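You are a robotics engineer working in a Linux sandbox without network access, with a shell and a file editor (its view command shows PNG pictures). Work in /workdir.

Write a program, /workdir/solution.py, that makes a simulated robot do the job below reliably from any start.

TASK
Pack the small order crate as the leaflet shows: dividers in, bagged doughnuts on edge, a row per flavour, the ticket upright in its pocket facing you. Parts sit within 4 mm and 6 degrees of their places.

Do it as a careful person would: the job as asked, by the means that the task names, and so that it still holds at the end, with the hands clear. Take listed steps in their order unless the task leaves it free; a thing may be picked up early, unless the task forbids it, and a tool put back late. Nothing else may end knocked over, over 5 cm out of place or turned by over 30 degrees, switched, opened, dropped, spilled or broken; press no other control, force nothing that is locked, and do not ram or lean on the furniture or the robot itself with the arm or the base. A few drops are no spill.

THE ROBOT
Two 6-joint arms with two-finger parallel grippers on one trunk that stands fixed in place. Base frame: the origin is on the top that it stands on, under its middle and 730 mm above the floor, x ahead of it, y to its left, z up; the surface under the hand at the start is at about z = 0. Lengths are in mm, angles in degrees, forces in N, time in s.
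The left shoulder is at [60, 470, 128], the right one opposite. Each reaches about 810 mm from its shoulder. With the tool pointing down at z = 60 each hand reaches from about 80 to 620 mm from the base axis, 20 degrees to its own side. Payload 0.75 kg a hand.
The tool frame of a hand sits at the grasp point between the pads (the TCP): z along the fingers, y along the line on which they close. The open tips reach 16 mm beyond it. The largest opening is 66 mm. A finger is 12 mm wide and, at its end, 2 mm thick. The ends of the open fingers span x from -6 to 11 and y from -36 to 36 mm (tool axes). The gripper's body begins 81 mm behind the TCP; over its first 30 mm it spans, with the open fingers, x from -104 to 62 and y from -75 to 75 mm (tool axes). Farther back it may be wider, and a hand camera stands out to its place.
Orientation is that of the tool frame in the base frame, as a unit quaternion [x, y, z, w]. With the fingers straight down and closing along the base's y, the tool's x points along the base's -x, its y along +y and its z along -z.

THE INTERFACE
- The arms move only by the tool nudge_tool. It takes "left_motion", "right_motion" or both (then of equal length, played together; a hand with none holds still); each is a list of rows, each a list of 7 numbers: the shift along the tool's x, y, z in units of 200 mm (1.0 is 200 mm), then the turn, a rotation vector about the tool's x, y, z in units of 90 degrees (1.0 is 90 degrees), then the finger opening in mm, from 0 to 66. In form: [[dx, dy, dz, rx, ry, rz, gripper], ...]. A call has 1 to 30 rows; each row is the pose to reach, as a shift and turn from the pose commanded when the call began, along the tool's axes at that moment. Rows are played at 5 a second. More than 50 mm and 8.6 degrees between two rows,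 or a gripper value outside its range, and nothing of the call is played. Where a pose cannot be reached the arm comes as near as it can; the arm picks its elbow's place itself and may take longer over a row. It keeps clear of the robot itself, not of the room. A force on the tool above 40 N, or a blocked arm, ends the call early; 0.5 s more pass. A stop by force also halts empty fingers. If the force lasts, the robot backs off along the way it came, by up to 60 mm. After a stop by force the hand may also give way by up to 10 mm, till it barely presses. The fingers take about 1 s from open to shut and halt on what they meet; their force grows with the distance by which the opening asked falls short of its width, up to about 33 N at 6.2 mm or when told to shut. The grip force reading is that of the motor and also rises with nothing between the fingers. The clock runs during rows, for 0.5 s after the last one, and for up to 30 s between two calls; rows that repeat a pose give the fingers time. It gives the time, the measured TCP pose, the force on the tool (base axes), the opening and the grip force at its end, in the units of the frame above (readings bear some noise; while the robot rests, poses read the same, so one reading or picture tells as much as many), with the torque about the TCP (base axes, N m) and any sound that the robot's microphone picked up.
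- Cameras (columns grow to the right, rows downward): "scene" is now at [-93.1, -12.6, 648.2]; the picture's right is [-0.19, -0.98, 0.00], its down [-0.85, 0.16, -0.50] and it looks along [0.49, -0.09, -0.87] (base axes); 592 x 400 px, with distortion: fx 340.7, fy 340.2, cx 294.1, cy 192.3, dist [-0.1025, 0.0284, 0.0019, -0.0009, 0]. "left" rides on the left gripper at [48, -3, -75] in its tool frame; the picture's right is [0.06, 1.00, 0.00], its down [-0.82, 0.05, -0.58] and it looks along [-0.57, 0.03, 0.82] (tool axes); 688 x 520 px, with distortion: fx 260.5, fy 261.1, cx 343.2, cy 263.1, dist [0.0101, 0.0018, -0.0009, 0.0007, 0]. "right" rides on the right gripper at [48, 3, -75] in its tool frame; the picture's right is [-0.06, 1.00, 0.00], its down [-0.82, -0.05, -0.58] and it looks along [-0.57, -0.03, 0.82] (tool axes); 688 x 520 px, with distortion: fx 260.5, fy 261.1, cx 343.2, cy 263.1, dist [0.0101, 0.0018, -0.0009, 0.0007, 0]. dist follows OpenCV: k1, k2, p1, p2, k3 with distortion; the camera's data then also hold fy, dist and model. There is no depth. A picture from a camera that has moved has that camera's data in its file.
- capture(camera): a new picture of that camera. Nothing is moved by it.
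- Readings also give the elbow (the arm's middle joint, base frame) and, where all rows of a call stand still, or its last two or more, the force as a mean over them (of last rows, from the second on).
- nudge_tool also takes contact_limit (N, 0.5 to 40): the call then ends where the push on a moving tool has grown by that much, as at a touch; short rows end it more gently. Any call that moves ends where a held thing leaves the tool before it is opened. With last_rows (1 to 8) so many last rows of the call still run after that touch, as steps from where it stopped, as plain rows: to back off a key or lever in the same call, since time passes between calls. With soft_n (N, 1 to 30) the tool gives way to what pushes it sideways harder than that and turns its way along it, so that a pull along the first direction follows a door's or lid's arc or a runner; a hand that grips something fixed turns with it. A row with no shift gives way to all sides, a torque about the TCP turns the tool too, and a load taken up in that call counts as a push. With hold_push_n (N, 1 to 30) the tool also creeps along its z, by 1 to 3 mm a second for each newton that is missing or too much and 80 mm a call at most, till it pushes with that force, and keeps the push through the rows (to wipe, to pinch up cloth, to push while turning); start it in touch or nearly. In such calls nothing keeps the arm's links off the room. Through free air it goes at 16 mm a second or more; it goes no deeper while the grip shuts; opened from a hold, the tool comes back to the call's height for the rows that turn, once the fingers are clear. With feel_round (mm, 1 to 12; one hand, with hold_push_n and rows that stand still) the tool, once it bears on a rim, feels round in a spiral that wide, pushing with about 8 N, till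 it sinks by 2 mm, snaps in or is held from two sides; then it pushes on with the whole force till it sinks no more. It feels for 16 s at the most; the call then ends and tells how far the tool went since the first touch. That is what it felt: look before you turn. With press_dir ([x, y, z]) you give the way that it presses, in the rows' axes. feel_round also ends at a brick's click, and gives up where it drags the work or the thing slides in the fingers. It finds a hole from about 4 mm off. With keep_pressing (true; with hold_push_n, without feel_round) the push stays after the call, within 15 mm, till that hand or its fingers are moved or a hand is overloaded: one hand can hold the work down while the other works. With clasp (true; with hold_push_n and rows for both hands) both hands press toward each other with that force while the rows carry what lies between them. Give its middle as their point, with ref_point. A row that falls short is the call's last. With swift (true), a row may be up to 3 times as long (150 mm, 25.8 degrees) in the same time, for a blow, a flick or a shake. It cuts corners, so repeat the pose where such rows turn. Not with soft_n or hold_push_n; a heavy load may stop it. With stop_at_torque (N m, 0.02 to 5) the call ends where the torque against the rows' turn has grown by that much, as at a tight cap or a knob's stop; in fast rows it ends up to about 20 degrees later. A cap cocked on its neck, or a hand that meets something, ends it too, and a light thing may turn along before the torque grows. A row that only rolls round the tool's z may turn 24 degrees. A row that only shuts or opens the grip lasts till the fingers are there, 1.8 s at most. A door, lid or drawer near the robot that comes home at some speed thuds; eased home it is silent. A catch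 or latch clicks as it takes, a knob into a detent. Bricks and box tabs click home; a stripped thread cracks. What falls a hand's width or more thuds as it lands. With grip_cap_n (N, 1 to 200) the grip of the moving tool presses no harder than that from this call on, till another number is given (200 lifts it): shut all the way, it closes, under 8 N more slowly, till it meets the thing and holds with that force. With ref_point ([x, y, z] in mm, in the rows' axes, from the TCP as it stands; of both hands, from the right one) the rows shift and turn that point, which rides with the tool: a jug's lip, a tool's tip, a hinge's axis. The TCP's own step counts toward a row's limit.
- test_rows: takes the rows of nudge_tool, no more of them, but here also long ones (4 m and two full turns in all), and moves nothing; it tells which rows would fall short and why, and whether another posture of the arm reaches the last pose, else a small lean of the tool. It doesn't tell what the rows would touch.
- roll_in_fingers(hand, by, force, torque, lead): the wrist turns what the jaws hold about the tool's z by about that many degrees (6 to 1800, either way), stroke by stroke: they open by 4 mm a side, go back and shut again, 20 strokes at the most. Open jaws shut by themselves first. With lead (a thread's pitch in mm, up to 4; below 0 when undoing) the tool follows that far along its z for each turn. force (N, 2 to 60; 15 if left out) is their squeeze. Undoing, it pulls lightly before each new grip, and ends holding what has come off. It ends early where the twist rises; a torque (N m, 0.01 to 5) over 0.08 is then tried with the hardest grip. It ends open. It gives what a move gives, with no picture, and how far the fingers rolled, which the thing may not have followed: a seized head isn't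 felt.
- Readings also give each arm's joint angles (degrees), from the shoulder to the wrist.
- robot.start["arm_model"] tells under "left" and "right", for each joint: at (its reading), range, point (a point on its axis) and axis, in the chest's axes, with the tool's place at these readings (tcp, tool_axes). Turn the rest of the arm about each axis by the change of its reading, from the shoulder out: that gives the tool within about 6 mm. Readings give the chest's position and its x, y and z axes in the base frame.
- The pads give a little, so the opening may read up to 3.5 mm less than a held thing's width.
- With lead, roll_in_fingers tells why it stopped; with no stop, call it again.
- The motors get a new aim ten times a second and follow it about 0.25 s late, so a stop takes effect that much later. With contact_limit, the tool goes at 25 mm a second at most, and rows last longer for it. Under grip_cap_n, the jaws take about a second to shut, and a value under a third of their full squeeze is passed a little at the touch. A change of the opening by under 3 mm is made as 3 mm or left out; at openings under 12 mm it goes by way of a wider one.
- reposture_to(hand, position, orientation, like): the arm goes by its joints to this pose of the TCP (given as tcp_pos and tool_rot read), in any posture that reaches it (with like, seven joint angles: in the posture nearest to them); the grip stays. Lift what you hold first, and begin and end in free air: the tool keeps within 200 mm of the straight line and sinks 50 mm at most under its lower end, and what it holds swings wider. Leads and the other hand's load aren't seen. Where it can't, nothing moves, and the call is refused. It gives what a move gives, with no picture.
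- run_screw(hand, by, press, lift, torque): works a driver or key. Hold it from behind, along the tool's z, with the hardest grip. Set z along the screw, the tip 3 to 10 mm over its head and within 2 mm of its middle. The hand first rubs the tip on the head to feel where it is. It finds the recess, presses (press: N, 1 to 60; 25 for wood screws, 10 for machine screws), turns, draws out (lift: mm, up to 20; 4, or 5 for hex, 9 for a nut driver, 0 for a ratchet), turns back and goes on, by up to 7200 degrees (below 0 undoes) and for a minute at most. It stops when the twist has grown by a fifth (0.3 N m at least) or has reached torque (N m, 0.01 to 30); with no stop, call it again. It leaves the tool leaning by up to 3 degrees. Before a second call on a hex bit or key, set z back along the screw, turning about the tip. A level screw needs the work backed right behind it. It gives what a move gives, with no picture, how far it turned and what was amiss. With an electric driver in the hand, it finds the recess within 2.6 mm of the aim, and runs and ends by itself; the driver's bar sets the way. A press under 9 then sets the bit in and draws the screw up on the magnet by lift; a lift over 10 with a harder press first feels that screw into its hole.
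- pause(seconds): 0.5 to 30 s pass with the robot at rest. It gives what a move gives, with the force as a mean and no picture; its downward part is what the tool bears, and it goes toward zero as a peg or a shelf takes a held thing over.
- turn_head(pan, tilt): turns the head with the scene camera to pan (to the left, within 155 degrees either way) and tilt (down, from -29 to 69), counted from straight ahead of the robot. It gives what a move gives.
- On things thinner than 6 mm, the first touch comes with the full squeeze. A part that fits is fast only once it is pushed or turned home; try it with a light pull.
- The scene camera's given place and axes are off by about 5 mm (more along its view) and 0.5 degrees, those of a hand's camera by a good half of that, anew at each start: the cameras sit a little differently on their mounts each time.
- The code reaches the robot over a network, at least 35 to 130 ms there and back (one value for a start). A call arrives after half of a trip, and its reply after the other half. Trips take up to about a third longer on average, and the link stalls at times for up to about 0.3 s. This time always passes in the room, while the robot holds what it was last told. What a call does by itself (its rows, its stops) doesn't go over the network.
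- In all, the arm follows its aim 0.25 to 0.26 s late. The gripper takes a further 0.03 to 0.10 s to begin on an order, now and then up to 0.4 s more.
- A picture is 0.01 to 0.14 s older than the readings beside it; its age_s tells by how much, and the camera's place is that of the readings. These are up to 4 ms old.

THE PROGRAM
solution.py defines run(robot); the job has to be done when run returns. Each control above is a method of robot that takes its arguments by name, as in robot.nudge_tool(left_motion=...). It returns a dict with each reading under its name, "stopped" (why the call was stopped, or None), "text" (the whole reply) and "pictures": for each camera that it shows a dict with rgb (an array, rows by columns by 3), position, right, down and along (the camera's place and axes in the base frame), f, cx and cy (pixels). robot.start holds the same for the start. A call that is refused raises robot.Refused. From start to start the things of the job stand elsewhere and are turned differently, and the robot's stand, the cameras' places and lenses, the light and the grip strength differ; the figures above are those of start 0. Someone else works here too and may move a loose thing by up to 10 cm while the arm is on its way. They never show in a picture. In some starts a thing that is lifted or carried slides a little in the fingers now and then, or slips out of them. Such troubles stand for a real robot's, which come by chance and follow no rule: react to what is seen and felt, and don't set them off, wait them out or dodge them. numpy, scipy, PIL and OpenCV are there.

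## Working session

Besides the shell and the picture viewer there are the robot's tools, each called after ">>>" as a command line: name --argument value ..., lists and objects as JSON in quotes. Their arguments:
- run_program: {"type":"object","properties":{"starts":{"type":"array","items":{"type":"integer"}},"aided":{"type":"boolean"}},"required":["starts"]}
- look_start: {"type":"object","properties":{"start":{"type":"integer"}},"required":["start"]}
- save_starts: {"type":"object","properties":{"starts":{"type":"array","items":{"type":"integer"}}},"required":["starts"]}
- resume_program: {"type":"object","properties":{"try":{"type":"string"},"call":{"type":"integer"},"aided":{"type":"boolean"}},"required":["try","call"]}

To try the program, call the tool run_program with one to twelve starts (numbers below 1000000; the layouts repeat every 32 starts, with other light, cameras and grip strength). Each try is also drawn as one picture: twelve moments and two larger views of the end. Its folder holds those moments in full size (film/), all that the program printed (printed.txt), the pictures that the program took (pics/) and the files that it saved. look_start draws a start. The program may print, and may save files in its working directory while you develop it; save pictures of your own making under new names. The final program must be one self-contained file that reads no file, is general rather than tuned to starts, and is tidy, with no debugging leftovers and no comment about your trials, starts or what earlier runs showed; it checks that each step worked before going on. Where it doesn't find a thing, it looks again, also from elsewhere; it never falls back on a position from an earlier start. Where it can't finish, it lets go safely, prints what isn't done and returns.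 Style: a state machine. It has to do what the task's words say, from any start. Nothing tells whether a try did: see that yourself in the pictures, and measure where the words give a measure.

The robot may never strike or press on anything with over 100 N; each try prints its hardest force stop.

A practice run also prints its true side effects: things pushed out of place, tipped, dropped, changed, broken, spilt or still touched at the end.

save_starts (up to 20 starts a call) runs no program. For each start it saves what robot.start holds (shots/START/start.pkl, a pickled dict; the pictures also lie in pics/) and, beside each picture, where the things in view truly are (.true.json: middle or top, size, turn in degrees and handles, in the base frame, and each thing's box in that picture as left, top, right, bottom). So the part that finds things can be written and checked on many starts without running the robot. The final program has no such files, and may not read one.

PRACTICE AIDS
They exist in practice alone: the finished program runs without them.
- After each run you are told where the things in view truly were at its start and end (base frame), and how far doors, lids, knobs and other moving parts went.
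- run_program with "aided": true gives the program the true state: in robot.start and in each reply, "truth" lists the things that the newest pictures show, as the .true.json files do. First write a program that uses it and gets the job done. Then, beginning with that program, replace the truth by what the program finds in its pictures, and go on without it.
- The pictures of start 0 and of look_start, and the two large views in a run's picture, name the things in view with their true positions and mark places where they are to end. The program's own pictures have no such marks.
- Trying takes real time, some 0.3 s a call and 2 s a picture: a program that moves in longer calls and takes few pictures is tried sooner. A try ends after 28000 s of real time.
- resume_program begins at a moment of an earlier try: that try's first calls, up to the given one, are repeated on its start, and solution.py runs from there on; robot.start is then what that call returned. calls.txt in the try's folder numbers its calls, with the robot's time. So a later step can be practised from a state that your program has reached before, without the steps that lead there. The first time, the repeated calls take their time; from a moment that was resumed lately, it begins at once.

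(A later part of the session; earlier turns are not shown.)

```bash
cd /workdir; cat > lay.py <<'E'
import json,pickle,numpy as np
def things(s):
    out=[]
    for c in ['scene','left','right']:
        for t in json.load(open(f'shots/{s}/pics/000_{c}.true.json'))['things']:
            if not any(o['name']==t['name'] and o['centre']==t['centre'] for o in out): out.append(t)
    return out
if __name__=='__main__':
  for s in range(32):
    d=pickle.load(open(f'shots/{s}/start.pkl','rb'))
    T=things(s)
    def f(n): return [(int(t['centre'][0]),int(t['centre'][1]),int(t['yaw'])) for t in T if n in t['name']]
    print(s,'cr',f('order crate'),'dv',f('divider'),'tk',f('ticket'),'sh',d['arm_model']['left']['point'][1],d['arm_model']['right']['point'][1],d['chest position'], [len(f(n)) for n in ['straw','choc','pine','blueb']])
E
python3 lay.py
```

```text
0 cr [(377, -121, -1)] dv [(315, -459, -100), (307, -498, -100)] tk [(229, 370, -112)] sh [60.0, 470.0, 0.0] [60.0, -470.0, 0.0] [0.0, 0.1, 127.9] [3, 3, 3, 1]
1 cr [(221, 17, -179)] dv [(313, -418, -85), (316, -458, -85), (315, -438, -85)] tk [(255, 420, -104)] sh [60.0, 470.0, 0.0] [60.0, -470.0, 0.0] [0.1, -0.1, 128.1] [3, 3, 3, 2]
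2 cr [(332, -70, -90)] dv [(302, -476, -91), (301, -516, -91)] tk [(302, 357, -79)] sh [60.0, 470.0, 0.0] [60.0, -470.0, 0.0] [-0.1, -0.1, 128.0] [3, 3, 3, 2]
3 cr [(212, -173, 178)] dv [(264, -593, -120), (245, -628, -120)] tk [(328, 226, -109)] sh [60.0, 470.0, 0.0] [60.0, -470.0, 0.0] [0.1, -0.0, 128.1] [3, 3, 3, 1]
4 cr [(369, -141, 174)] dv [(243, -545, -64), (260, -581, -64)] tk [(275, 260, -98)] sh [60.0, 470.0, 0.0] [60.0, -470.0, 0.0] [-0.1, -0.0, 128.0] [3, 3, 3, 1]
5 cr [(337, -84, 84)] dv [(322, -484, -106), (311, -523, -106)] tk [(398, 344, -92)] sh [60.0, 470.0, 0.0] [60.0, -470.0, 0.0] [0.1, 0.1, 127.9] [3, 3, 3, 0]
6 cr [(349, -67, -91)] dv [(323, -447, -88), (324, -487, -88)] tk [(395, 353, -115)] sh [60.0, 470.0, 0.0] [60.0, -470.0, 0.0] [-0.1, -0.0, 128.0] [3, 3, 3, 2]
7 cr [(348, -79, -87)] dv [(307, -457, -86), (309, -497, -86)] tk [(280, 348, -94)] sh [60.0, 470.0, 0.0] [60.0, -470.0, 0.0] [0.0, 0.2, 127.9] [3, 3, 3, 0]
8 cr [(300, -71, -85)] dv [(372, -461, -76), (382, -500, -76)] tk [(262, 319, -88)] sh [60.0, 470.0, 0.0] [60.0, -470.0, 0.0] [0.1, -0.1, 128.0] [3, 3, 3, 0]
9 cr [(237, -128, 162)] dv [(367, -505, -78), (375, -544, -78)] tk [(292, 281, -87)] sh [60.0, 470.0, 0.0] [60.0, -470.0, 0.0] [0.1, 0.1, 128.0] [3, 3, 3, 0]
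10 cr [(303, -48, -178)] dv [(275, -393, -90), (274, -433, -90), (275, -413, -90)] tk [(248, 382, -90)] sh [60.0, 470.0, 0.0] [60.0, -470.0, 0.0] [-0.0, -0.0, 128.0] [3, 3, 3, 1]
11 cr [(335, -58, -89)] dv [(330, -467, -61), (350, -502, -61)] tk [(342, 320, -89)] sh [60.0, 470.0, 0.0] [60.0, -470.0, 0.0] [-0.1, 0.0, 127.9] [3, 3, 3, 2]
12 cr [(301, -22, -86)] dv [(322, -435, -58), (343, -469, -58)] tk [(247, 392, -107)] sh [60.0, 470.0, 0.0] [60.0, -470.0, 0.0] [-0.0, 0.1, 127.9] [3, 3, 3, 2]
13 cr [(367, -66, -89)] dv [(271, -458, -85), (274, -498, -85)] tk [(408, 375, -81)] sh [60.0, 470.0, 0.0] [60.0, -470.0, 0.0] [-0.0, 0.1, 127.8] [3, 3, 3, 2]
14 cr [(301, -6, 11)] dv [(328, -402, -90), (328, -442, -90), (328, -422, -90)] tk [(283, 384, -89)] sh [60.0, 470.0, 0.0] [60.0, -470.0, 0.0] [0.1, 0.0, 127.9] [3, 3, 3, 0]
15 cr [(332, -70, -90)] dv [(348, -447, -99), (342, -487, -99), (345, -467, -99)] tk [(314, 365, -80)] sh [60.0, 470.0, 0.0] [60.0, -470.0, 0.0] [0.2, -0.2, 128.2] [3, 3, 3, 1]
16 cr [(336, -32, -88)] dv [(425, -417, -88), (427, -457, -88), (426, -437, -88)] tk [(309, 406, -102)] sh [60.0, 470.0, 0.0] [60.0, -470.0, 0.0] [-0.1, -0.1, 127.8] [3, 3, 3, 2]
17 cr [(209, -47, 176)] dv [(309, -416, -65), (326, -452, -65), (317, -434, -65)] tk [(251, 363, -88)] sh [60.0, 470.0, 0.0] [60.0, -470.0, 0.0] [-0.0, 0.1, 128.1] [3, 3, 3, 1]
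18 cr [(239, -183, 170)] dv [(261, -544, -95), (257, -584, -95)] tk [(193, 220, -85)] sh [60.0, 470.0, 0.0] [60.0, -470.0, 0.0] [-0.1, -0.2, 128.0] [3, 3, 3, 1]
19 cr [(332, -70, -90)] dv [(322, -444, -89), (323, -484, -89)] tk [(297, 360, -124)] sh [60.0, 470.0, 0.0] [60.0, -470.0, 0.0] [-0.1, -0.0, 127.8] [3, 3, 3, 2]
20 cr [(252, -96, -5)] dv [(367, -447, -90), (367, -487, -90)] tk [(174, 348, -75)] sh [60.0, 470.0, 0.0] [60.0, -470.0, 0.0] [-0.0, 0.1, 128.2] [3, 3, 3, 1]
21 cr [(280, -26, -167)] dv [(415, -430, -125), (392, -463, -125)] tk [(333, 382, -74)] sh [60.0, 470.0, 0.0] [60.0, -470.0, 0.0] [-0.0, 0.1, 128.1] [3, 3, 3, 1]
22 cr [(354, -58, -85)] dv [(403, -437, -86), (405, -477, -86)] tk [(405, 347, -114)] sh [60.0, 470.0, 0.0] [60.0, -470.0, 0.0] [-0.1, 0.0, 127.9] [3, 3, 3, 2]
23 cr [(180, -279, -17)] dv [(237, -689, -87), (239, -729, -87)] tk [(308, 183, -81)] sh [60.0, 470.0, 0.0] [60.0, -470.0, 0.0] [-0.1, 0.0, 127.8] [3, 3, 3, 1]
24 cr [(203, -9, 87)] dv [(377, -431, -115), (360, -467, -115)] tk [(324, 430, -90)] sh [60.0, 470.0, 0.0] [60.0, -470.0, 0.0] [-0.0, 0.1, 128.1] [3, 3, 3, 1]
25 cr [(316, -61, -90)] dv [(327, -468, -70), (340, -505, -70)] tk [(328, 352, -87)] sh [60.0, 470.0, 0.0] [60.0, -470.0, 0.0] [-0.1, -0.1, 128.0] [3, 3, 3, 1]
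26 cr [(335, -72, -88)] dv [(360, -455, -86), (363, -495, -86), (361, -475, -86)] tk [(211, 354, -87)] sh [60.0, 470.0, 0.0] [60.0, -470.0, 0.0] [0.1, 0.0, 128.0] [3, 3, 3, 2]
27 cr [(220, -81, 175)] dv [(386, -455, -80), (393, -494, -80)] tk [(289, 376, -107)] sh [60.0, 470.0, 0.0] [60.0, -470.0, 0.0] [-0.1, -0.1, 128.0] [3, 3, 3, 2]
28 cr [(359, -281, -89)] dv [(328, -652, -90), (328, -692, -90)] tk [(298, 132, -90)] sh [60.0, 470.0, 0.0] [60.0, -470.0, 0.0] [-0.0, 0.0, 128.1] [3, 3, 3, 0]
29 cr [(332, -70, -90)] dv [(359, -489, -60), (379, -524, -60)] tk [(292, 346, -96)] sh [60.0, 470.0, 0.0] [60.0, -470.0, 0.0] [-0.1, 0.1, 128.0] [3, 3, 3, 2]
30 cr [(293, -133, -89)] dv [(307, -515, -77), (316, -554, -77)] tk [(256, 326, -109)] sh [60.0, 470.0, 0.0] [60.0, -470.0, 0.0] [0.1, 0.1, 128.2] [3, 3, 3, 0]
31 cr [(304, -84, 6)] dv [(374, -481, -103), (365, -520, -103)] tk [(342, 333, -61)] sh [60.0, 470.0, 0.0] [60.0, -470.0, 0.0] [-0.1, 0.0, 128.0] [3, 3, 3, 2]
```

View /workdir/runs/002_start8/pics/000_scene.png

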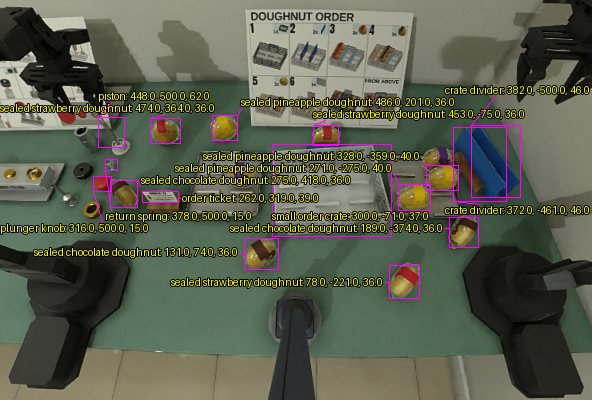

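```bash
cd /workdir; python3 -c "import matplotlib; print(matplotlib.__version__)"; python3 -c "import numba" ; python3 -c "import torch"; python3 -c "import sklearn"; which gcc g++; pip list 2>/dev/null | head -30; cat > plotlay.py <<'E'
from lay import *
import cv2
names={}
tiles=[]
for s in range(32):
    T=things(s)
    im=np.full((240,480,3),255,np.uint8)
    def P(x,y): return (int(220-y*0.33),int(215-x*0.33))
    for t in T:
        names.setdefault(t['name'],set()).add((tuple(t['size']),t['tilt'],t['centre'][2]))
        n=t['name']; col=(128,128,128)
        for k,c in dict(straw=(0,0,255),choc=(20,50,100),pine=(0,200,230),blueb=(200,0,160),divider=(255,100,0),ticket=(0,150,0)).items():
            if k in n: col=c
        a=np.radians(t['yaw']);R=np.array([[np.cos(a),-np.sin(a)],[np.sin(a),np.cos(a)]])
        q=np.array([[-1,-1],[1,-1],[1,1],[-1,1]])*np.array(t['size'][:2])/2@R.T+t['centre'][:2]
        cv2.polylines(im,[np.array([P(*p) for p in q])],True,col,1,cv2.LINE_AA)
        if 'order crate' in n:
            p=R@[0,100]+t['centre'][:2]; cv2.circle(im,P(*p),3,(255,0,0),-1)
    for y in (470,-470): cv2.circle(im,P(60,y),30,(0,0,0),1)
    cv2.putText(im,str(s),(5,15),0,0.5,(0,0,0))
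    cv2.rectangle(im,(0,0),(479,239),(0,0,0))
    tiles.append(im)
cv2.imwrite('pics/lay.png',np.vstack([np.hstack(tiles[4*i:4*i+4]) for i in range(8)]))
for k,v in names.items(): print(k,v)
E
python3 plotlay.py
```

```text
small order crate {((250.0, 200.0, 73.0), 0, 37.0)}
sealed strawberry doughnut {((72.0, 41.0, 72.0), 0, 40.0), ((72.0, 41.0, 72.0), 0, 36.0)}
sealed chocolate doughnut {((72.0, 41.0, 72.0), 0, 40.0), ((72.0, 41.0, 72.0), 0, 36.0)}
sealed pineapple doughnut {((72.0, 41.0, 72.0), 0, 40.0), ((72.0, 41.0, 72.0), 0, 36.0)}
crate divider {((4.0, 185.0, 76.0), 0, 46.0)}
order ticket {((70.0, 2.0, 62.0), 0, 39.0)}
piston {((26.0, 26.0, 115.0), 0, 62.0)}
return spring {((18.0, 18.0, 30.0), 0, 15.0)}
sealed blueberry doughnut {((72.0, 41.0, 72.0), 0, 40.0)}
divider holder {((75.0, 120.0, 26.0), 0, 13.0)}
ribbed steel tray {((172.0, 190.0, 16.0), 0, 8.0)}
pump barrel {((38.0, 38.0, 75.0), 0, 38.0)}
plunger knob {((40.0, 40.0, 29.0), 0, 15.0)}
leaflet {((420.0, 193.0, 265.0), 0, 133.0)}
barrel cap {((48.0, 48.0, 16.0), 0, 8.0)}
filler base {((240.0, 120.0, 61.0), 0, 31.0)}
piston holder {((52.0, 52.0, 22.0), 0, 11.0)}Traceback (most recent call last):
  File "<string>", line 1, in <module>
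    import matplotlib; print(matplotlib.__version__)
    ^^^^^^^^^^^^^^^^^
ModuleNotFoundError: No module named 'matplotlib'
Traceback (most recent call last):
  File "<string>", line 1, in <module>
    import numba
ModuleNotFoundError: No module named 'numba'
Traceback (most recent call last):
  File "<string>", line 1, in <module>
    import torch
ModuleNotFoundError: No module named 'torch'
Traceback (most recent call last):
  File "<string>", line 1, in <module>
    import sklearn
ModuleNotFoundError: No module named 'sklearn'
which: no gcc in (/usr/local/sbin:/usr/local/bin:/usr/sbin:/usr/bin:/sbin:/bin)
which: no g++ in (/usr/local/sbin:/usr/local/bin:/usr/sbin:/usr/bin:/sbin:/bin)
```

View /workdir/pics/lay.png

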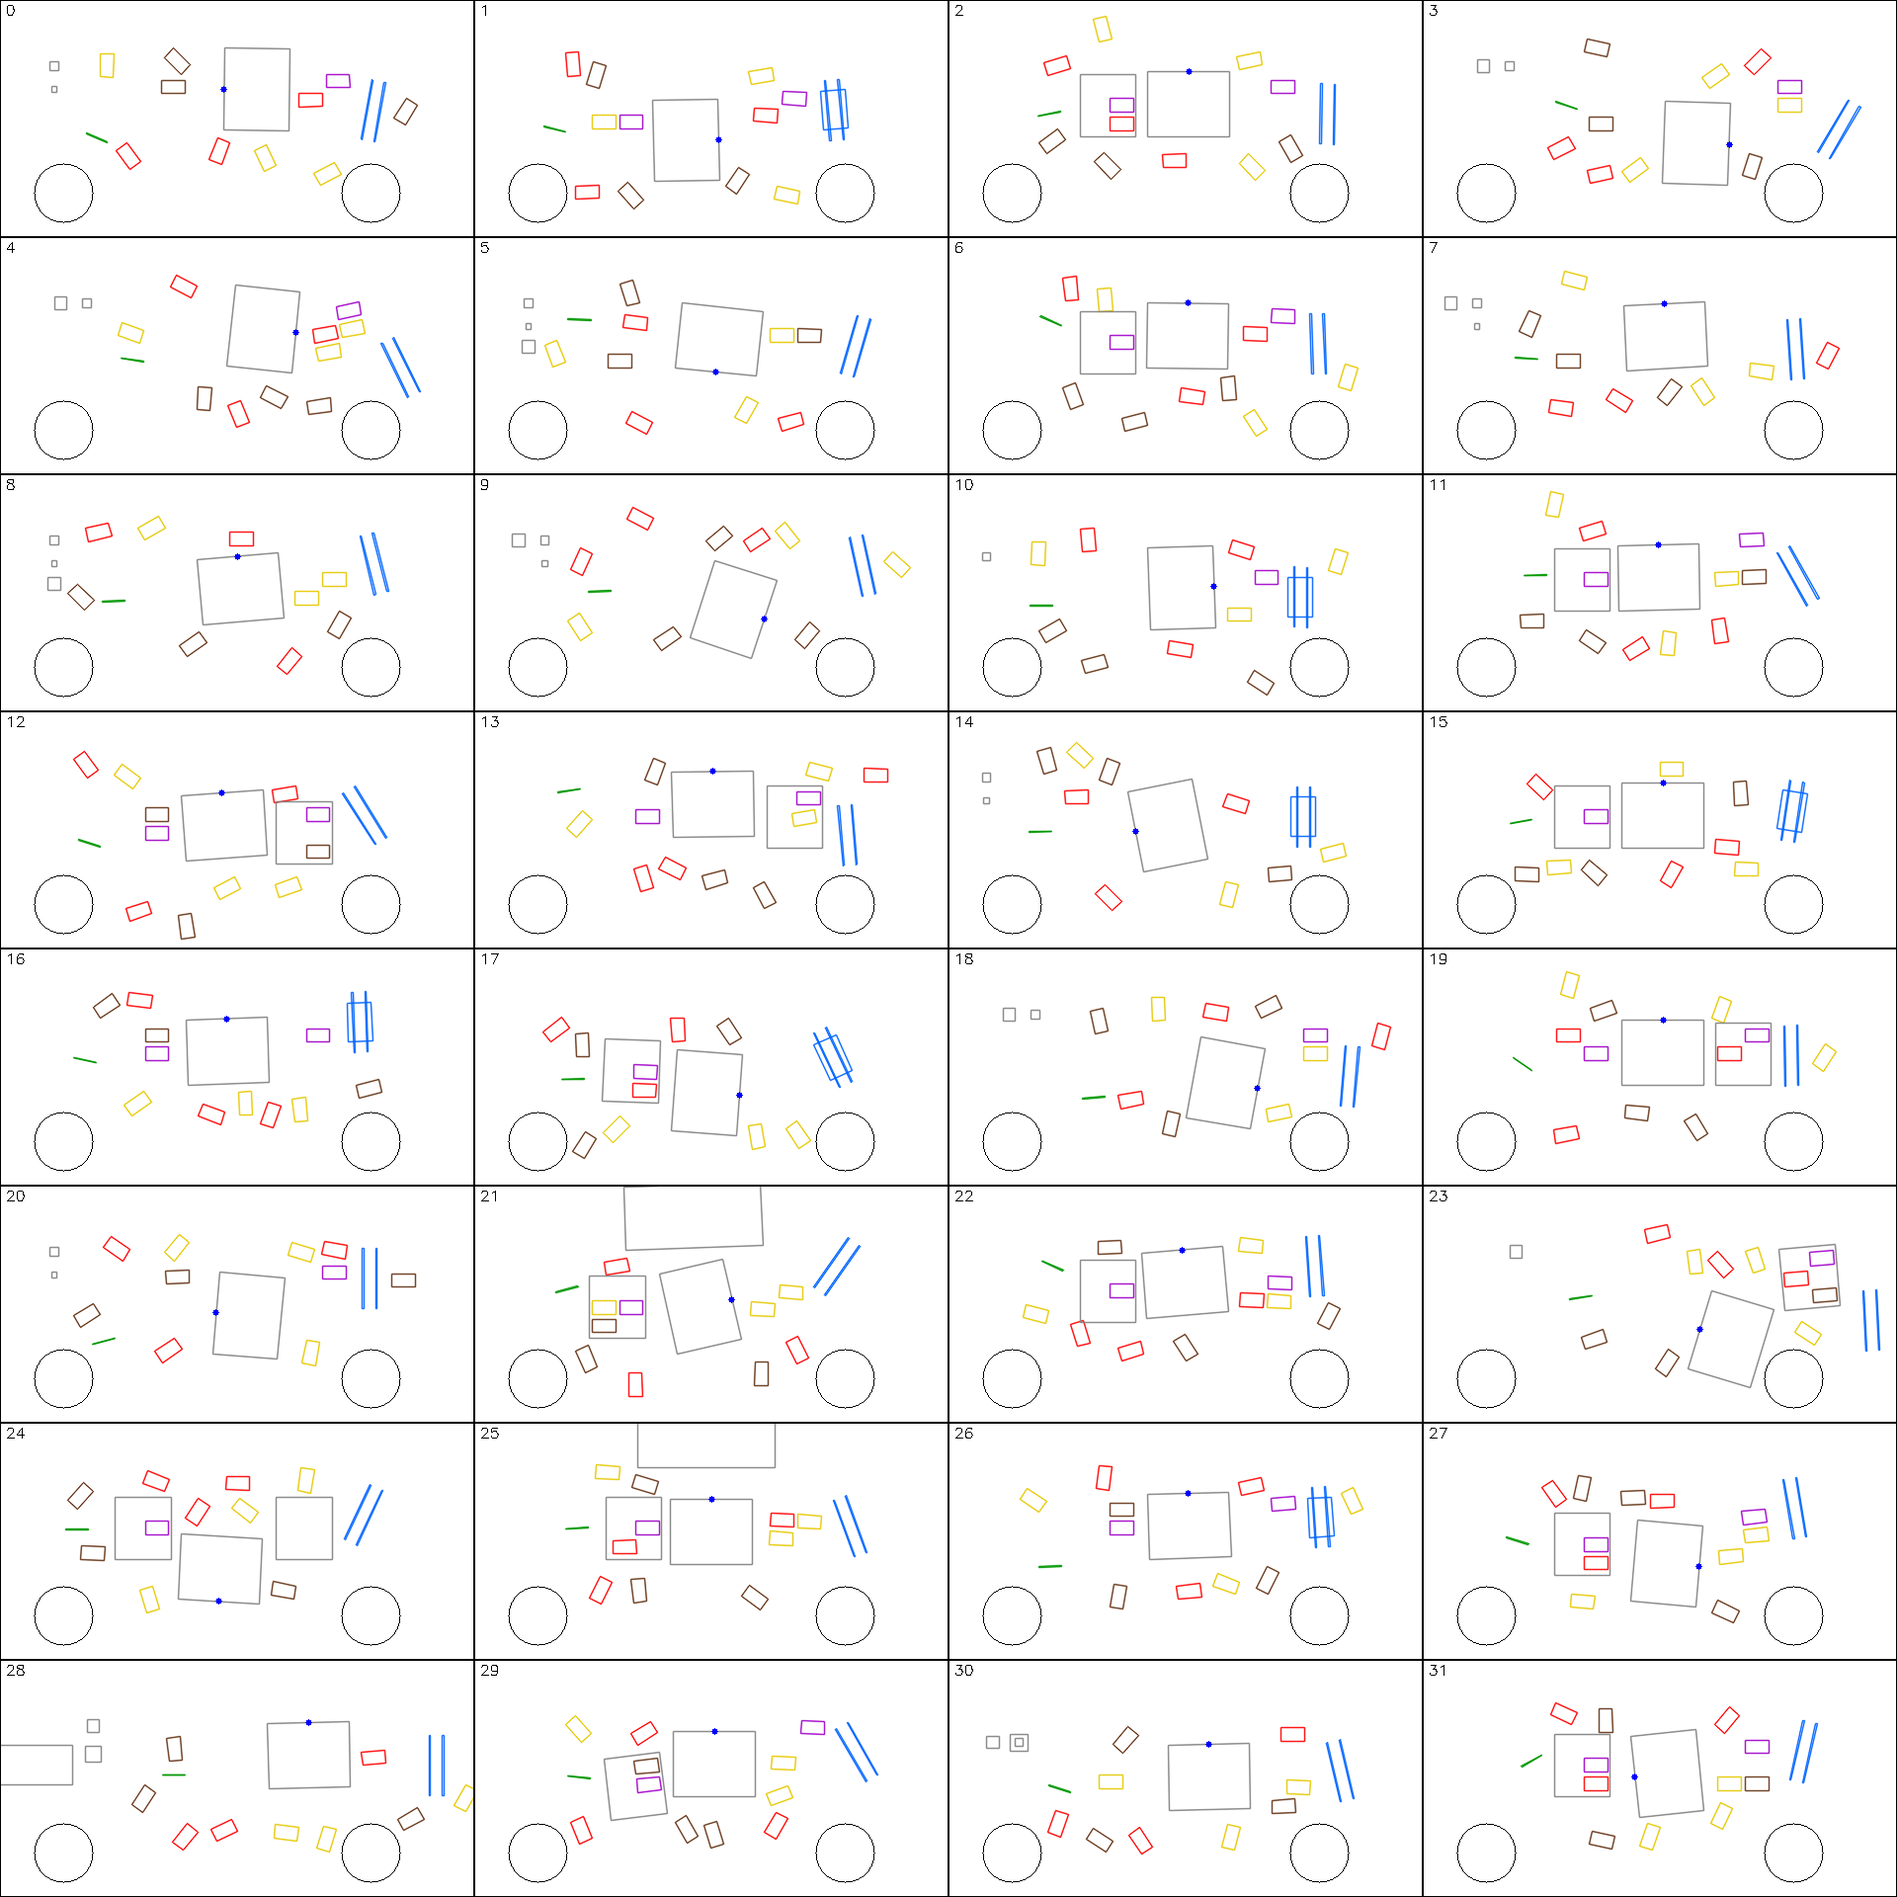

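```bash
cd /workdir; cat > solution.py <<'E'
import numpy as np, os, sys
from scipy.spatial.transform import Rotation as Rot
def down(yaw=0,pitch=0):
    return Rot.from_euler('z',yaw,degrees=True)*Rot.from_euler('y',-pitch,degrees=True)*Rot.from_matrix(np.diag([-1.,1,-1]))
class Arm:
    def __init__(s,robot,side):
        s.r=robot;s.side=side
        s.p=np.array(robot.start[side+'_tcp_pos']);s.R=Rot.from_quat(robot.start[side+'_tool_rot']);s.g=66
    def rows(s,p,R,g):
        d=s.R.inv().apply(np.array(p)-s.p); w=(s.R.inv()*R).as_rotvec(degrees=True)
        n=int(max(np.linalg.norm(d)/40,np.linalg.norm(w)/7))+1
        return [[*(d*k/n/200),*(w*k/n/90),g] for k in range(1,n+1)]
    def go(s,p,R,g=None,**kw):
        g=s.g if g is None else g
        r=s.r.nudge_tool(**{s.side+'_motion':s.rows(p,R,g)},**kw)
        s.p=np.array(p,float);s.R=R;s.g=g
        e=(Rot.from_quat(r[s.side+'_tool_rot'])*R.inv()).as_rotvec(degrees=True)
        print(s.side,p,'t',r['time_s'],'err',np.round(np.array(r[s.side+'_tcp_pos'])-p,1),np.round(e,1),r[s.side+'_joint angles'],r[s.side+'_ft_force'],r['stopped'],list(r.get('pictures',{})))
        return r
def run(robot):
    print(os.getcwd(),os.listdir('.'),__file__, os.path.exists('/workdir/lay.py'),sys.version)
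    print([a for a in dir(robot) if not a.startswith('_')])
    L=Arm(robot,'left');R=Arm(robot,'right')
    print(robot.test_rows(right_motion=R.rows([700,-100,250],down(0),66))['text'])
    r=L.go([300,420,200],down(0)); print(r['text'])
    r=robot.capture(camera='left'); print(r['text'], list(r))
    L.go([230,350,110],down(0,10)); robot.capture(camera='left')
    L.go([300,420,250],down(0))
    R.go([400,-250,280],down(0,0))
    for p,yaw,pit in [([480,-170,230],0,40),([500,-60,230],0,40),([520,-170,130],0,45),([520,-20,130],0,45)]:
        R.go(p,down(yaw,pit)); robot.capture(camera='right')
    R.go([400,-70,220],down(0,0))
    for p,yaw,pit in [([330,-70,200],0,-20),([330,-70,110],0,0),([380,-70,110],0,-10),([400,-110,100],0,-20),([330,-70,130],90,0),([330,-70,130],170,0)]:
        R.go(p,down(yaw,pit)); robot.capture(camera='right')
    R.go([330,-300,200],down(80,0))
    R.go([300,-430,150],down(-70,0)); robot.capture(camera='right')
    R.go([300,-480,150],down(0,-20)); robot.capture(camera='right')
    r=robot.turn_head(pan=-10,tilt=35); print(r['text'],list(r.get('pictures',{})))
    robot.capture(camera='scene')
E
```

```text
(no output)
```

>>> run_program --starts '[2]' --aided true

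```text
start 2: the program ran to its end; ended at 40 s after 35 calls; force stops 0; side effects: none; picture: runs/004_start2/film.png
truly, at the start (base frame, mm): small order crate middle [332.0, -70.0, 37.0], turned -90.0 degrees; sealed strawberry doughnut middle [271.0, 135.0, 40.0], turned -90.0 degrees; sealed strawberry doughnut middle [449.0, 333.0, 36.0], turned -73.0 degrees; sealed strawberry doughnut middle [158.0, -27.0, 36.0], turned 91.0 degrees; sealed chocolate doughnut middle [217.0, 349.0, 36.0], turned -54.0 degrees; sealed chocolate doughnut middle [143.0, 179.0, 36.0], turned -136.0 degrees; sealed chocolate doughnut middle [195.0, -384.0, 36.0], turned -150.0 degrees; sealed pineapple doughnut middle [563.0, 194.0, 36.0], turned 13.0 degrees; sealed pineapple doughnut middle [139.0, -264.0, 36.0], turned 44.0 degrees; sealed pineapple doughnut middle [466.0, -257.0, 36.0], turned -78.0 degrees; crate divider middle [302.0, -476.0, 46.0], turned -91.0 degrees; crate divider middle [301.0, -516.0, 46.0], turned -91.0 degrees; order ticket middle [302.0, 357.0, 39.0], turned -79.0 degrees; sealed blueberry doughnut middle [328.0, 135.0, 40.0], turned -90.0 degrees; sealed blueberry doughnut middle [385.0, -359.0, 40.0], turned -90.0 degrees; ribbed steel tray middle [328.0, 177.0, 8.0], turned -90.0 degrees
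truly, at the end (base frame, mm): small order crate middle [332.0, -70.0, 37.0], turned -90.0 degrees; sealed strawberry doughnut middle [271.0, 135.0, 40.0], turned -90.0 degrees; sealed strawberry doughnut middle [449.0, 333.0, 36.0], turned -73.0 degrees; sealed strawberry doughnut middle [158.0, -27.0, 36.0], turned 91.0 degrees; sealed chocolate doughnut middle [217.0, 349.0, 36.0], turned -54.0 degrees; sealed chocolate doughnut middle [195.0, -384.0, 36.0], turned -150.0 degrees; sealed pineapple doughnut middle [563.0, 194.0, 36.0], turned 13.0 degrees; sealed pineapple doughnut middle [139.0, -264.0, 36.0], turned 44.0 degrees; sealed pineapple doughnut middle [466.0, -257.0, 36.0], turned -78.0 degrees; crate divider middle [302.0, -476.0, 46.0], turned -91.0 degrees; crate divider middle [301.0, -516.0, 46.0], turned -91.0 degrees; order ticket middle [302.0, 357.0, 39.0], turned -79.0 degrees; divider holder middle [302.0, -496.0, 13.0], turned -91.0 degrees; sealed blueberry doughnut middle [385.0, -359.0, 40.0], turned -90.0 degrees; ribbed steel tray middle [328.0, -317.0, 8.0], turned -90.0 degrees; ticket holder middle [302.0, 357.0, 12.0], turned -79.0 degrees
0, -60, 230] t 10.1 err [-1.1  0.5  3.4] [-0.3 -0.2  0.1] [53.0, 34.3, 0.0, 47.4, -32.4, 74.3, 54.8] [-4.8, -4.6, -2.7] None []
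right [520, -170, 130] t 11.6 err [ -0.6   5.3 -14.7] [-1.3  1.5  0.2] [43.8, 22.8, 0.0, 91.0, -46.3, 42.5, 71.7] [3.8, 3.7, -1.2] None []
right [520, -20, 130] t 13.2 err [-0.1 -4.3  2.1] [-0.2 -0.1  0.2] [54.5, 43.5, 0.0, 52.6, -41.1, 61.2, 67.3] [-4.3, -5.3, -0.5] None []
right [400, -70, 220] t 15.3 err [ 0.8 -0.5  2.1] [-0.2 -0.7  0.5] [49.8, 42.3, 0.0, 25.8, -0.6, 111.7, 49.1] [-2.7, -3.3, -2.3] None []
right [330, -70, 200] t 16.5 err [  4.3   0.6 -16.7] [-1.7  0.5  0.2] [49.7, 39.3, 0.0, 41.4, 15.7, 113.3, 54.2] [4.7, 5.7, 2.4] None []
right [330, -70, 110] t 17.8 err [ -0.1  -0.2 -13.6] [-1.8  1.3 -0.1] [56.0, 29.0, 0.0, 73.7, 0.0, 79.5, 56.0] [3.7, 4.4, -0.4] None []
right [380, -70, 110] t 18.9 err [-0.6 -0.2  2.2] [-0.4 -0.8 -0.1] [48.8, 38.6, 0.0, 54.5, 6.7, 93.3, 48.9] [-3.7, -3.9, -1.7] None []
right [400, -110, 100] t 20.1 err [-0.4  1.4  1.8] [-0.3 -0.7  0.1] [41.8, 42.0, 0.0, 52.1, 12.7, 100.6, 42.4] [-4.3, -3.5, -0.9] None []
right [330, -70, 130] t 23.6 err [  2.9  -0.8 -14.6] [-2.   1.1 -0.3] [55.8, 28.5, 0.0, 70.8, -0.3, 83.0, -33.9] [3.0, 4.2, 0.1] None []
right [330, -70, 130] t 26.7 err [  1.5  -0.6 -15.2] [-1.9  0.6 -0.4] [56.0, 28.1, 0.0, 71.5, -0.6, 82.3, -113.5] [2.2, 2.3, -0.5] None []
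right [330, -300, 200] t 30.1 err [ 2.6  4.2 -5. ] [-0.5  0.4  0.5] [32.8, -6.0, 0.0, 103.2, -0.3, 83.3, -47.8] [3.0, 1.5, 0.6] None []
right [300, -430, 150] t 35.2 err [ 1.5  1.7 -1.9] [0.1 0.6 0.5] [9.6, -18.9, 0.0, 125.1, 0.3, 74.4, 78.9] [2.8, 0.6, 0.5] None []
right [300, -480, 150] t 38.1 err [-2.2  1.8 -0.2] [ 0.3 -0.4 -0.2] [-1.8, -7.3, 0.0, 115.9, -0.1, 91.1, -1.7] [-3.0, 0.5, -0.6] None []
time_s: 39.6
left_tcp_pos: [299.9, 421.3, 251.1]
left_tool_rot: [-0.002, 1.0, -0.01, 0.003]
left_ft_force: [-0.8, -0.1, -0.7]
left_ft_torque: [0.03, 0.03, 0.0]
left_grip_width: 66.0
left_gripper_force: 0.0
left_joint angles: [10.7, -21.8, 0.0, 107.6, 1.0, 93.8, 10.9]
left_elbow: [5.0, 480.0, 429.0]
right_tcp_pos: [298.1, -478.5, 150.1]
right_tool_rot: [0.001, 0.985, 0.003, -0.17]
right_ft_force: [-2.7, 0.7, -1.2]
right_ft_torque: [0.04, -0.1, -0.03]
right_grip_width: 66.0
right_gripper_force: 0.1
right_joint angles: [-1.8, -7.3, 0.0, 115.8, -0.2, 91.2, -1.8]
right_elbow: [80.9, -471.0, 433.0]
chest position: [-0.1, -0.1, 128.0]
chest axes: [[1.0, 0.0, 0.0], [0.0, 1.0, 0.0], [0.0, 0.0, 1.0]]
head pan, tilt: [-10.0, 34.9] []
```

```bash
cd /workdir/runs/004_start2; ls . pics film; head -c 3500 printed.txt; head -20 calls.txt
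```

```text
.:
calls.txt
film
film.png
pics
printed.txt
solution.py

film:
00_0s.png
01_6s.png
02_6s.png
03_12s.png
04_17s.png
05_24s.png
06_24s.png
07_30s.png
08_35s.png
09_40s.png
10_40s.png
11_40s.png

pics:
000_left.json
000_left.png
000_right.json
000_right.png
000_scene.json
000_scene.png
003_left.json
003_left.png
005_left.json
005_left.png
010_right.json
010_right.png
012_right.json
012_right.png
015_right.json
015_right.png
017_right.json
017_right.png
020_right.json
020_right.png
023_right.json
023_right.png
025_right.json
025_right.png
027_right.json
027_right.png
030_right.json
030_right.png
032_right.json
032_right.png
037_right.json
037_right.png
039_right.json
039_right.png
041_scene.json
041_scene.png
/workdir/runs/004_start2 ['.link', 'solution.py', 'printed.txt', 'pics'] solution.py True 3.13.15 (main, Aug  5 2026, 12:25:43) [GCC 15.3.0]
['Refused', 'start']
right hand would fall short: row 4, 5, 6, 7, 8, 9, 10 (row 4: the arm is stretched; short by 10.0 mm and 0.0 degrees; no clear posture reaches the last pose from here)
left [300, 420, 200] t 2.8 err [-0.6 -5.9 -3.2] [-0.6  0.6  0. ] [12.5, -20.7, 0.0, 117.1, 0.8, 84.1, 12.4] [2.5, 0.5, 1.3] None []
time_s: 2.8
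left_tcp_pos: [299.4, 414.1, 196.8]
left_tool_rot: [0.0, 1.0, -0.005, -0.005]
left_ft_force: [2.5, 0.5, 1.3]
left_ft_torque: [0.02, 0.09, -0.03]
left_grip_width: 66.0
left_gripper_force: 0.0
left_joint angles: [12.5, -20.7, 0.0, 117.1, 0.8, 84.1, 12.4]
left_elbow: [11.1, 481.1, 429.9]
right_tcp_pos: [363.0, -287.3, 280.9]
right_tool_rot: [0.0, 1.0, -0.004, -0.003]
right_ft_force: [0.8, 0.4, 1.9]
right_ft_torque: [0.01, 0.03, -0.01]
right_grip_width: 66.0
right_gripper_force: 0.1
right_joint angles: [31.2, 0.1, 0.0, 79.8, -0.3, 100.6, 31.1]
right_elbow: [110.9, -438.8, 428.0]
left joints allow a turn about the tool's z of: [180.0, -160.0]
chest position: [-0.1, -0.1, 128.0]
chest axes: [[1.0, 0.0, 0.0], [0.0, 1.0, 0.0], [0.0, 0.0, 1.0]]
head pan, tilt: [-6.5, 58.6]
taken ['stopped', 'text', 'taken', 'truth', 'pictures']
left [230, 350, 110] t 4.2 err [-0.4 -2.7 -0.4] [-0.7  0.1  0.4] [41.6, -29.7, 0.0, 141.6, -6.9, 60.5, 45.0] [2.0, -1.9, 0.0] None []
left [300, 420, 250] t 6.0 err [-2.2  1.2 -2.3] [-0.9 -0.3  0.1] [10.9, -22.3, 0.0, 108.6, 0.8, 93.1, 11.0] [-2.2, 0.7, -1.7] None []
right [400, -250, 280] t 7.0 err [-1.8 -3.1  0.9] [-0.1 -0.3  0. ] [32.8, 9.5, 0.0, 67.7, -0.3, 102.6, 32.7] [-4.3, -1.6, -2.6] None []
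right [480, -170, 230] t 8.8 err [-3.1 -0.8  5.7] [ 0.4 -0.1 -0.1] [46.0, 11.0, 0.0, 83.4, -32.2, 59.5, 56.4] [-0.5, 1.0, 1.6] None []
right [500, -60, 230] t 10.1 err [-1.1  0.5  3.4] [-0.3 -0.2  0.1] [53.0, 34.3, 0.0, 47.4, -32.4, 74.3, 54.8] [-4.8, -4.6, -2.7] None []
right [520, -170, 130] t 11.6 err [ -0.6   5.3 -14.7] [-1.3  1.5  0.2] [43.8, 22.8, 0.0, 91.0, -46.3, 42.5, 71.7] [3.8, 3.7, -1.2] None []
right [520, -20, 130] t 13.2 err [-0.1 -4.3  2.1] [-0.2 -0.1  0.2] [54.5, 43.5, 0.0, 52.6, -41.1, 61.2, 67.3] [-4.3, -5.3, -0.5] None []
right [400, -70, 220] t 15.3 err [ 0.8 -0.5  2.1] [-0.2 -0.7  0.5] [49.8, 42.3, 0.0, 25.8, -0.6, 111.7, 49.1] [-2.7, -3.3, -2.3] None []
right [330, -70, 200] t 16.5 err [  4.3   0.6 -16.7] [-1.7  0.5  0.2] [49.7, 39.3, 0.0, 41.4, 15.7, 113.3, 54.2] [4.7, 5.7, 2.4] None []
right [330, -70, 110] t 17.8 err [ -0.1  -0.2 -13.6] [-1.8  1.3 -0.1] [56.0, 29.0, 0.0, 73.7, 0.0, 79.5, 56.0] [3.7, 4.4, -0.4] None []
right [380, -70, 110] t 18.9 err [-0.6 -0.2  2.2] [-0.4 -0.8 -0.1] [48.8, 38.6, 0.0, 54.5, 6.7, 93.3, 48.9] [-3.7, -3.9, -1.7] None []
right [400, -110, 100] t 20.1 err [-0.4  1.4  1.8] [-0.3 -0.7  0.1] [41.8, 42.0, 0.0, 52.1, 12.7, 100.6, 42.4] [-4.3, -3.5, -0.9] None []
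right [330, -70, 130] t 23.6 err [  2.9  -0.8 -14.6] [-2.   1.1 -0.3] [55.8, 28.5, 0.0, 70.8, -0.3, 83.0, -33.9] [3.0, 4.2, 0.1] None []
right [330, -70, 130] t 26.7 err [  1.5  -0.6 -15.2] [-1.9  0.6 -0.4] [56.0, 28.1, 0.0, 71.5, -0.6, 82.3, -113.5] [2.2, 2.3, -0.5] None []
right [330, -300, 200] t 30.1 err [ 2.6  4.2 -5. ] [-0.5  0.4  0.5] [32.8, -6.0, 0.0, 103.2, -0.3, 83.3, -47.8] [3.0, 1.5, 0.6] None []
right [300, -430, 150] t 35.2 err [ 1.5  1.7 -1.9] [0.1 0.6 0.5] [9.6, -18.9, 0.0, 125.1, 0.3, 74.4, 78.9] [2.8, 0.6, 0.5] None []
right [300, -480,1 0.1 s test_rows
2 2.8 s nudge_tool
3 2.8 s capture
4 4.2 s nudge_tool
5 4.3 s capture
6 6.0 s nudge_tool
7 7.0 s nudge_tool
8 8.8 s nudge_tool
9 8.9 s capture
10 10.1 s nudge_tool
11 10.2 s capture
12 11.6 s nudge_tool
13 11.7 s capture
14 13.2 s nudge_tool
15 13.3 s capture
16 15.3 s nudge_tool
17 16.5 s nudge_tool
18 16.6 s capture
19 17.8 s nudge_tool
20 17.9 s capture
```

```bash
cd /workdir; cat > mont.py <<'E'
import sys,cv2,numpy as np
# mont.py out cols scale [rot] files...
out,cols,sc=sys.argv[1],int(sys.argv[2]),float(sys.argv[3])
fs=sys.argv[4:]; rot=False
if fs[0]=='rot': rot=True; fs=fs[1:]
ims=[]
for f in fs:
    im=cv2.imread(f)
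    if rot: im=im[::-1,::-1]
    im=cv2.resize(im,None,fx=sc,fy=sc,interpolation=cv2.INTER_CUBIC if sc>1 else cv2.INTER_AREA)
    cv2.putText(im,f.split('/')[-1],(3,14),0,0.5,(255,255,0))
    ims.append(im)
h=max(i.shape[0] for i in ims);w=max(i.shape[1] for i in ims)
ims=[cv2.copyMakeBorder(i,0,h-i.shape[0],0,w-i.shape[1],0) for i in ims]
while len(ims)%cols: ims.append(ims[0]*0)
cv2.imwrite('pics/'+out+'.png',np.vstack([np.hstack(ims[i:i+cols]) for i in range(0,len(ims),cols)]))
E
P=runs/004_start2/pics; python3 mont.py a 2 1.3 rot $P/010_right.png $P/012_right.png $P/015_right.png $P/017_right.png;  python3 mont.py b 2 1.3 rot $P/020_right.png $P/023_right.png $P/025_right.png $P/027_right.png $P/030_right.png $P/032_right.png; python3 mont.py c 2 1.2 rot $P/003_left.png $P/005_left.png $P/037_right.png $P/039_right.png
```

```text
(no output)
```

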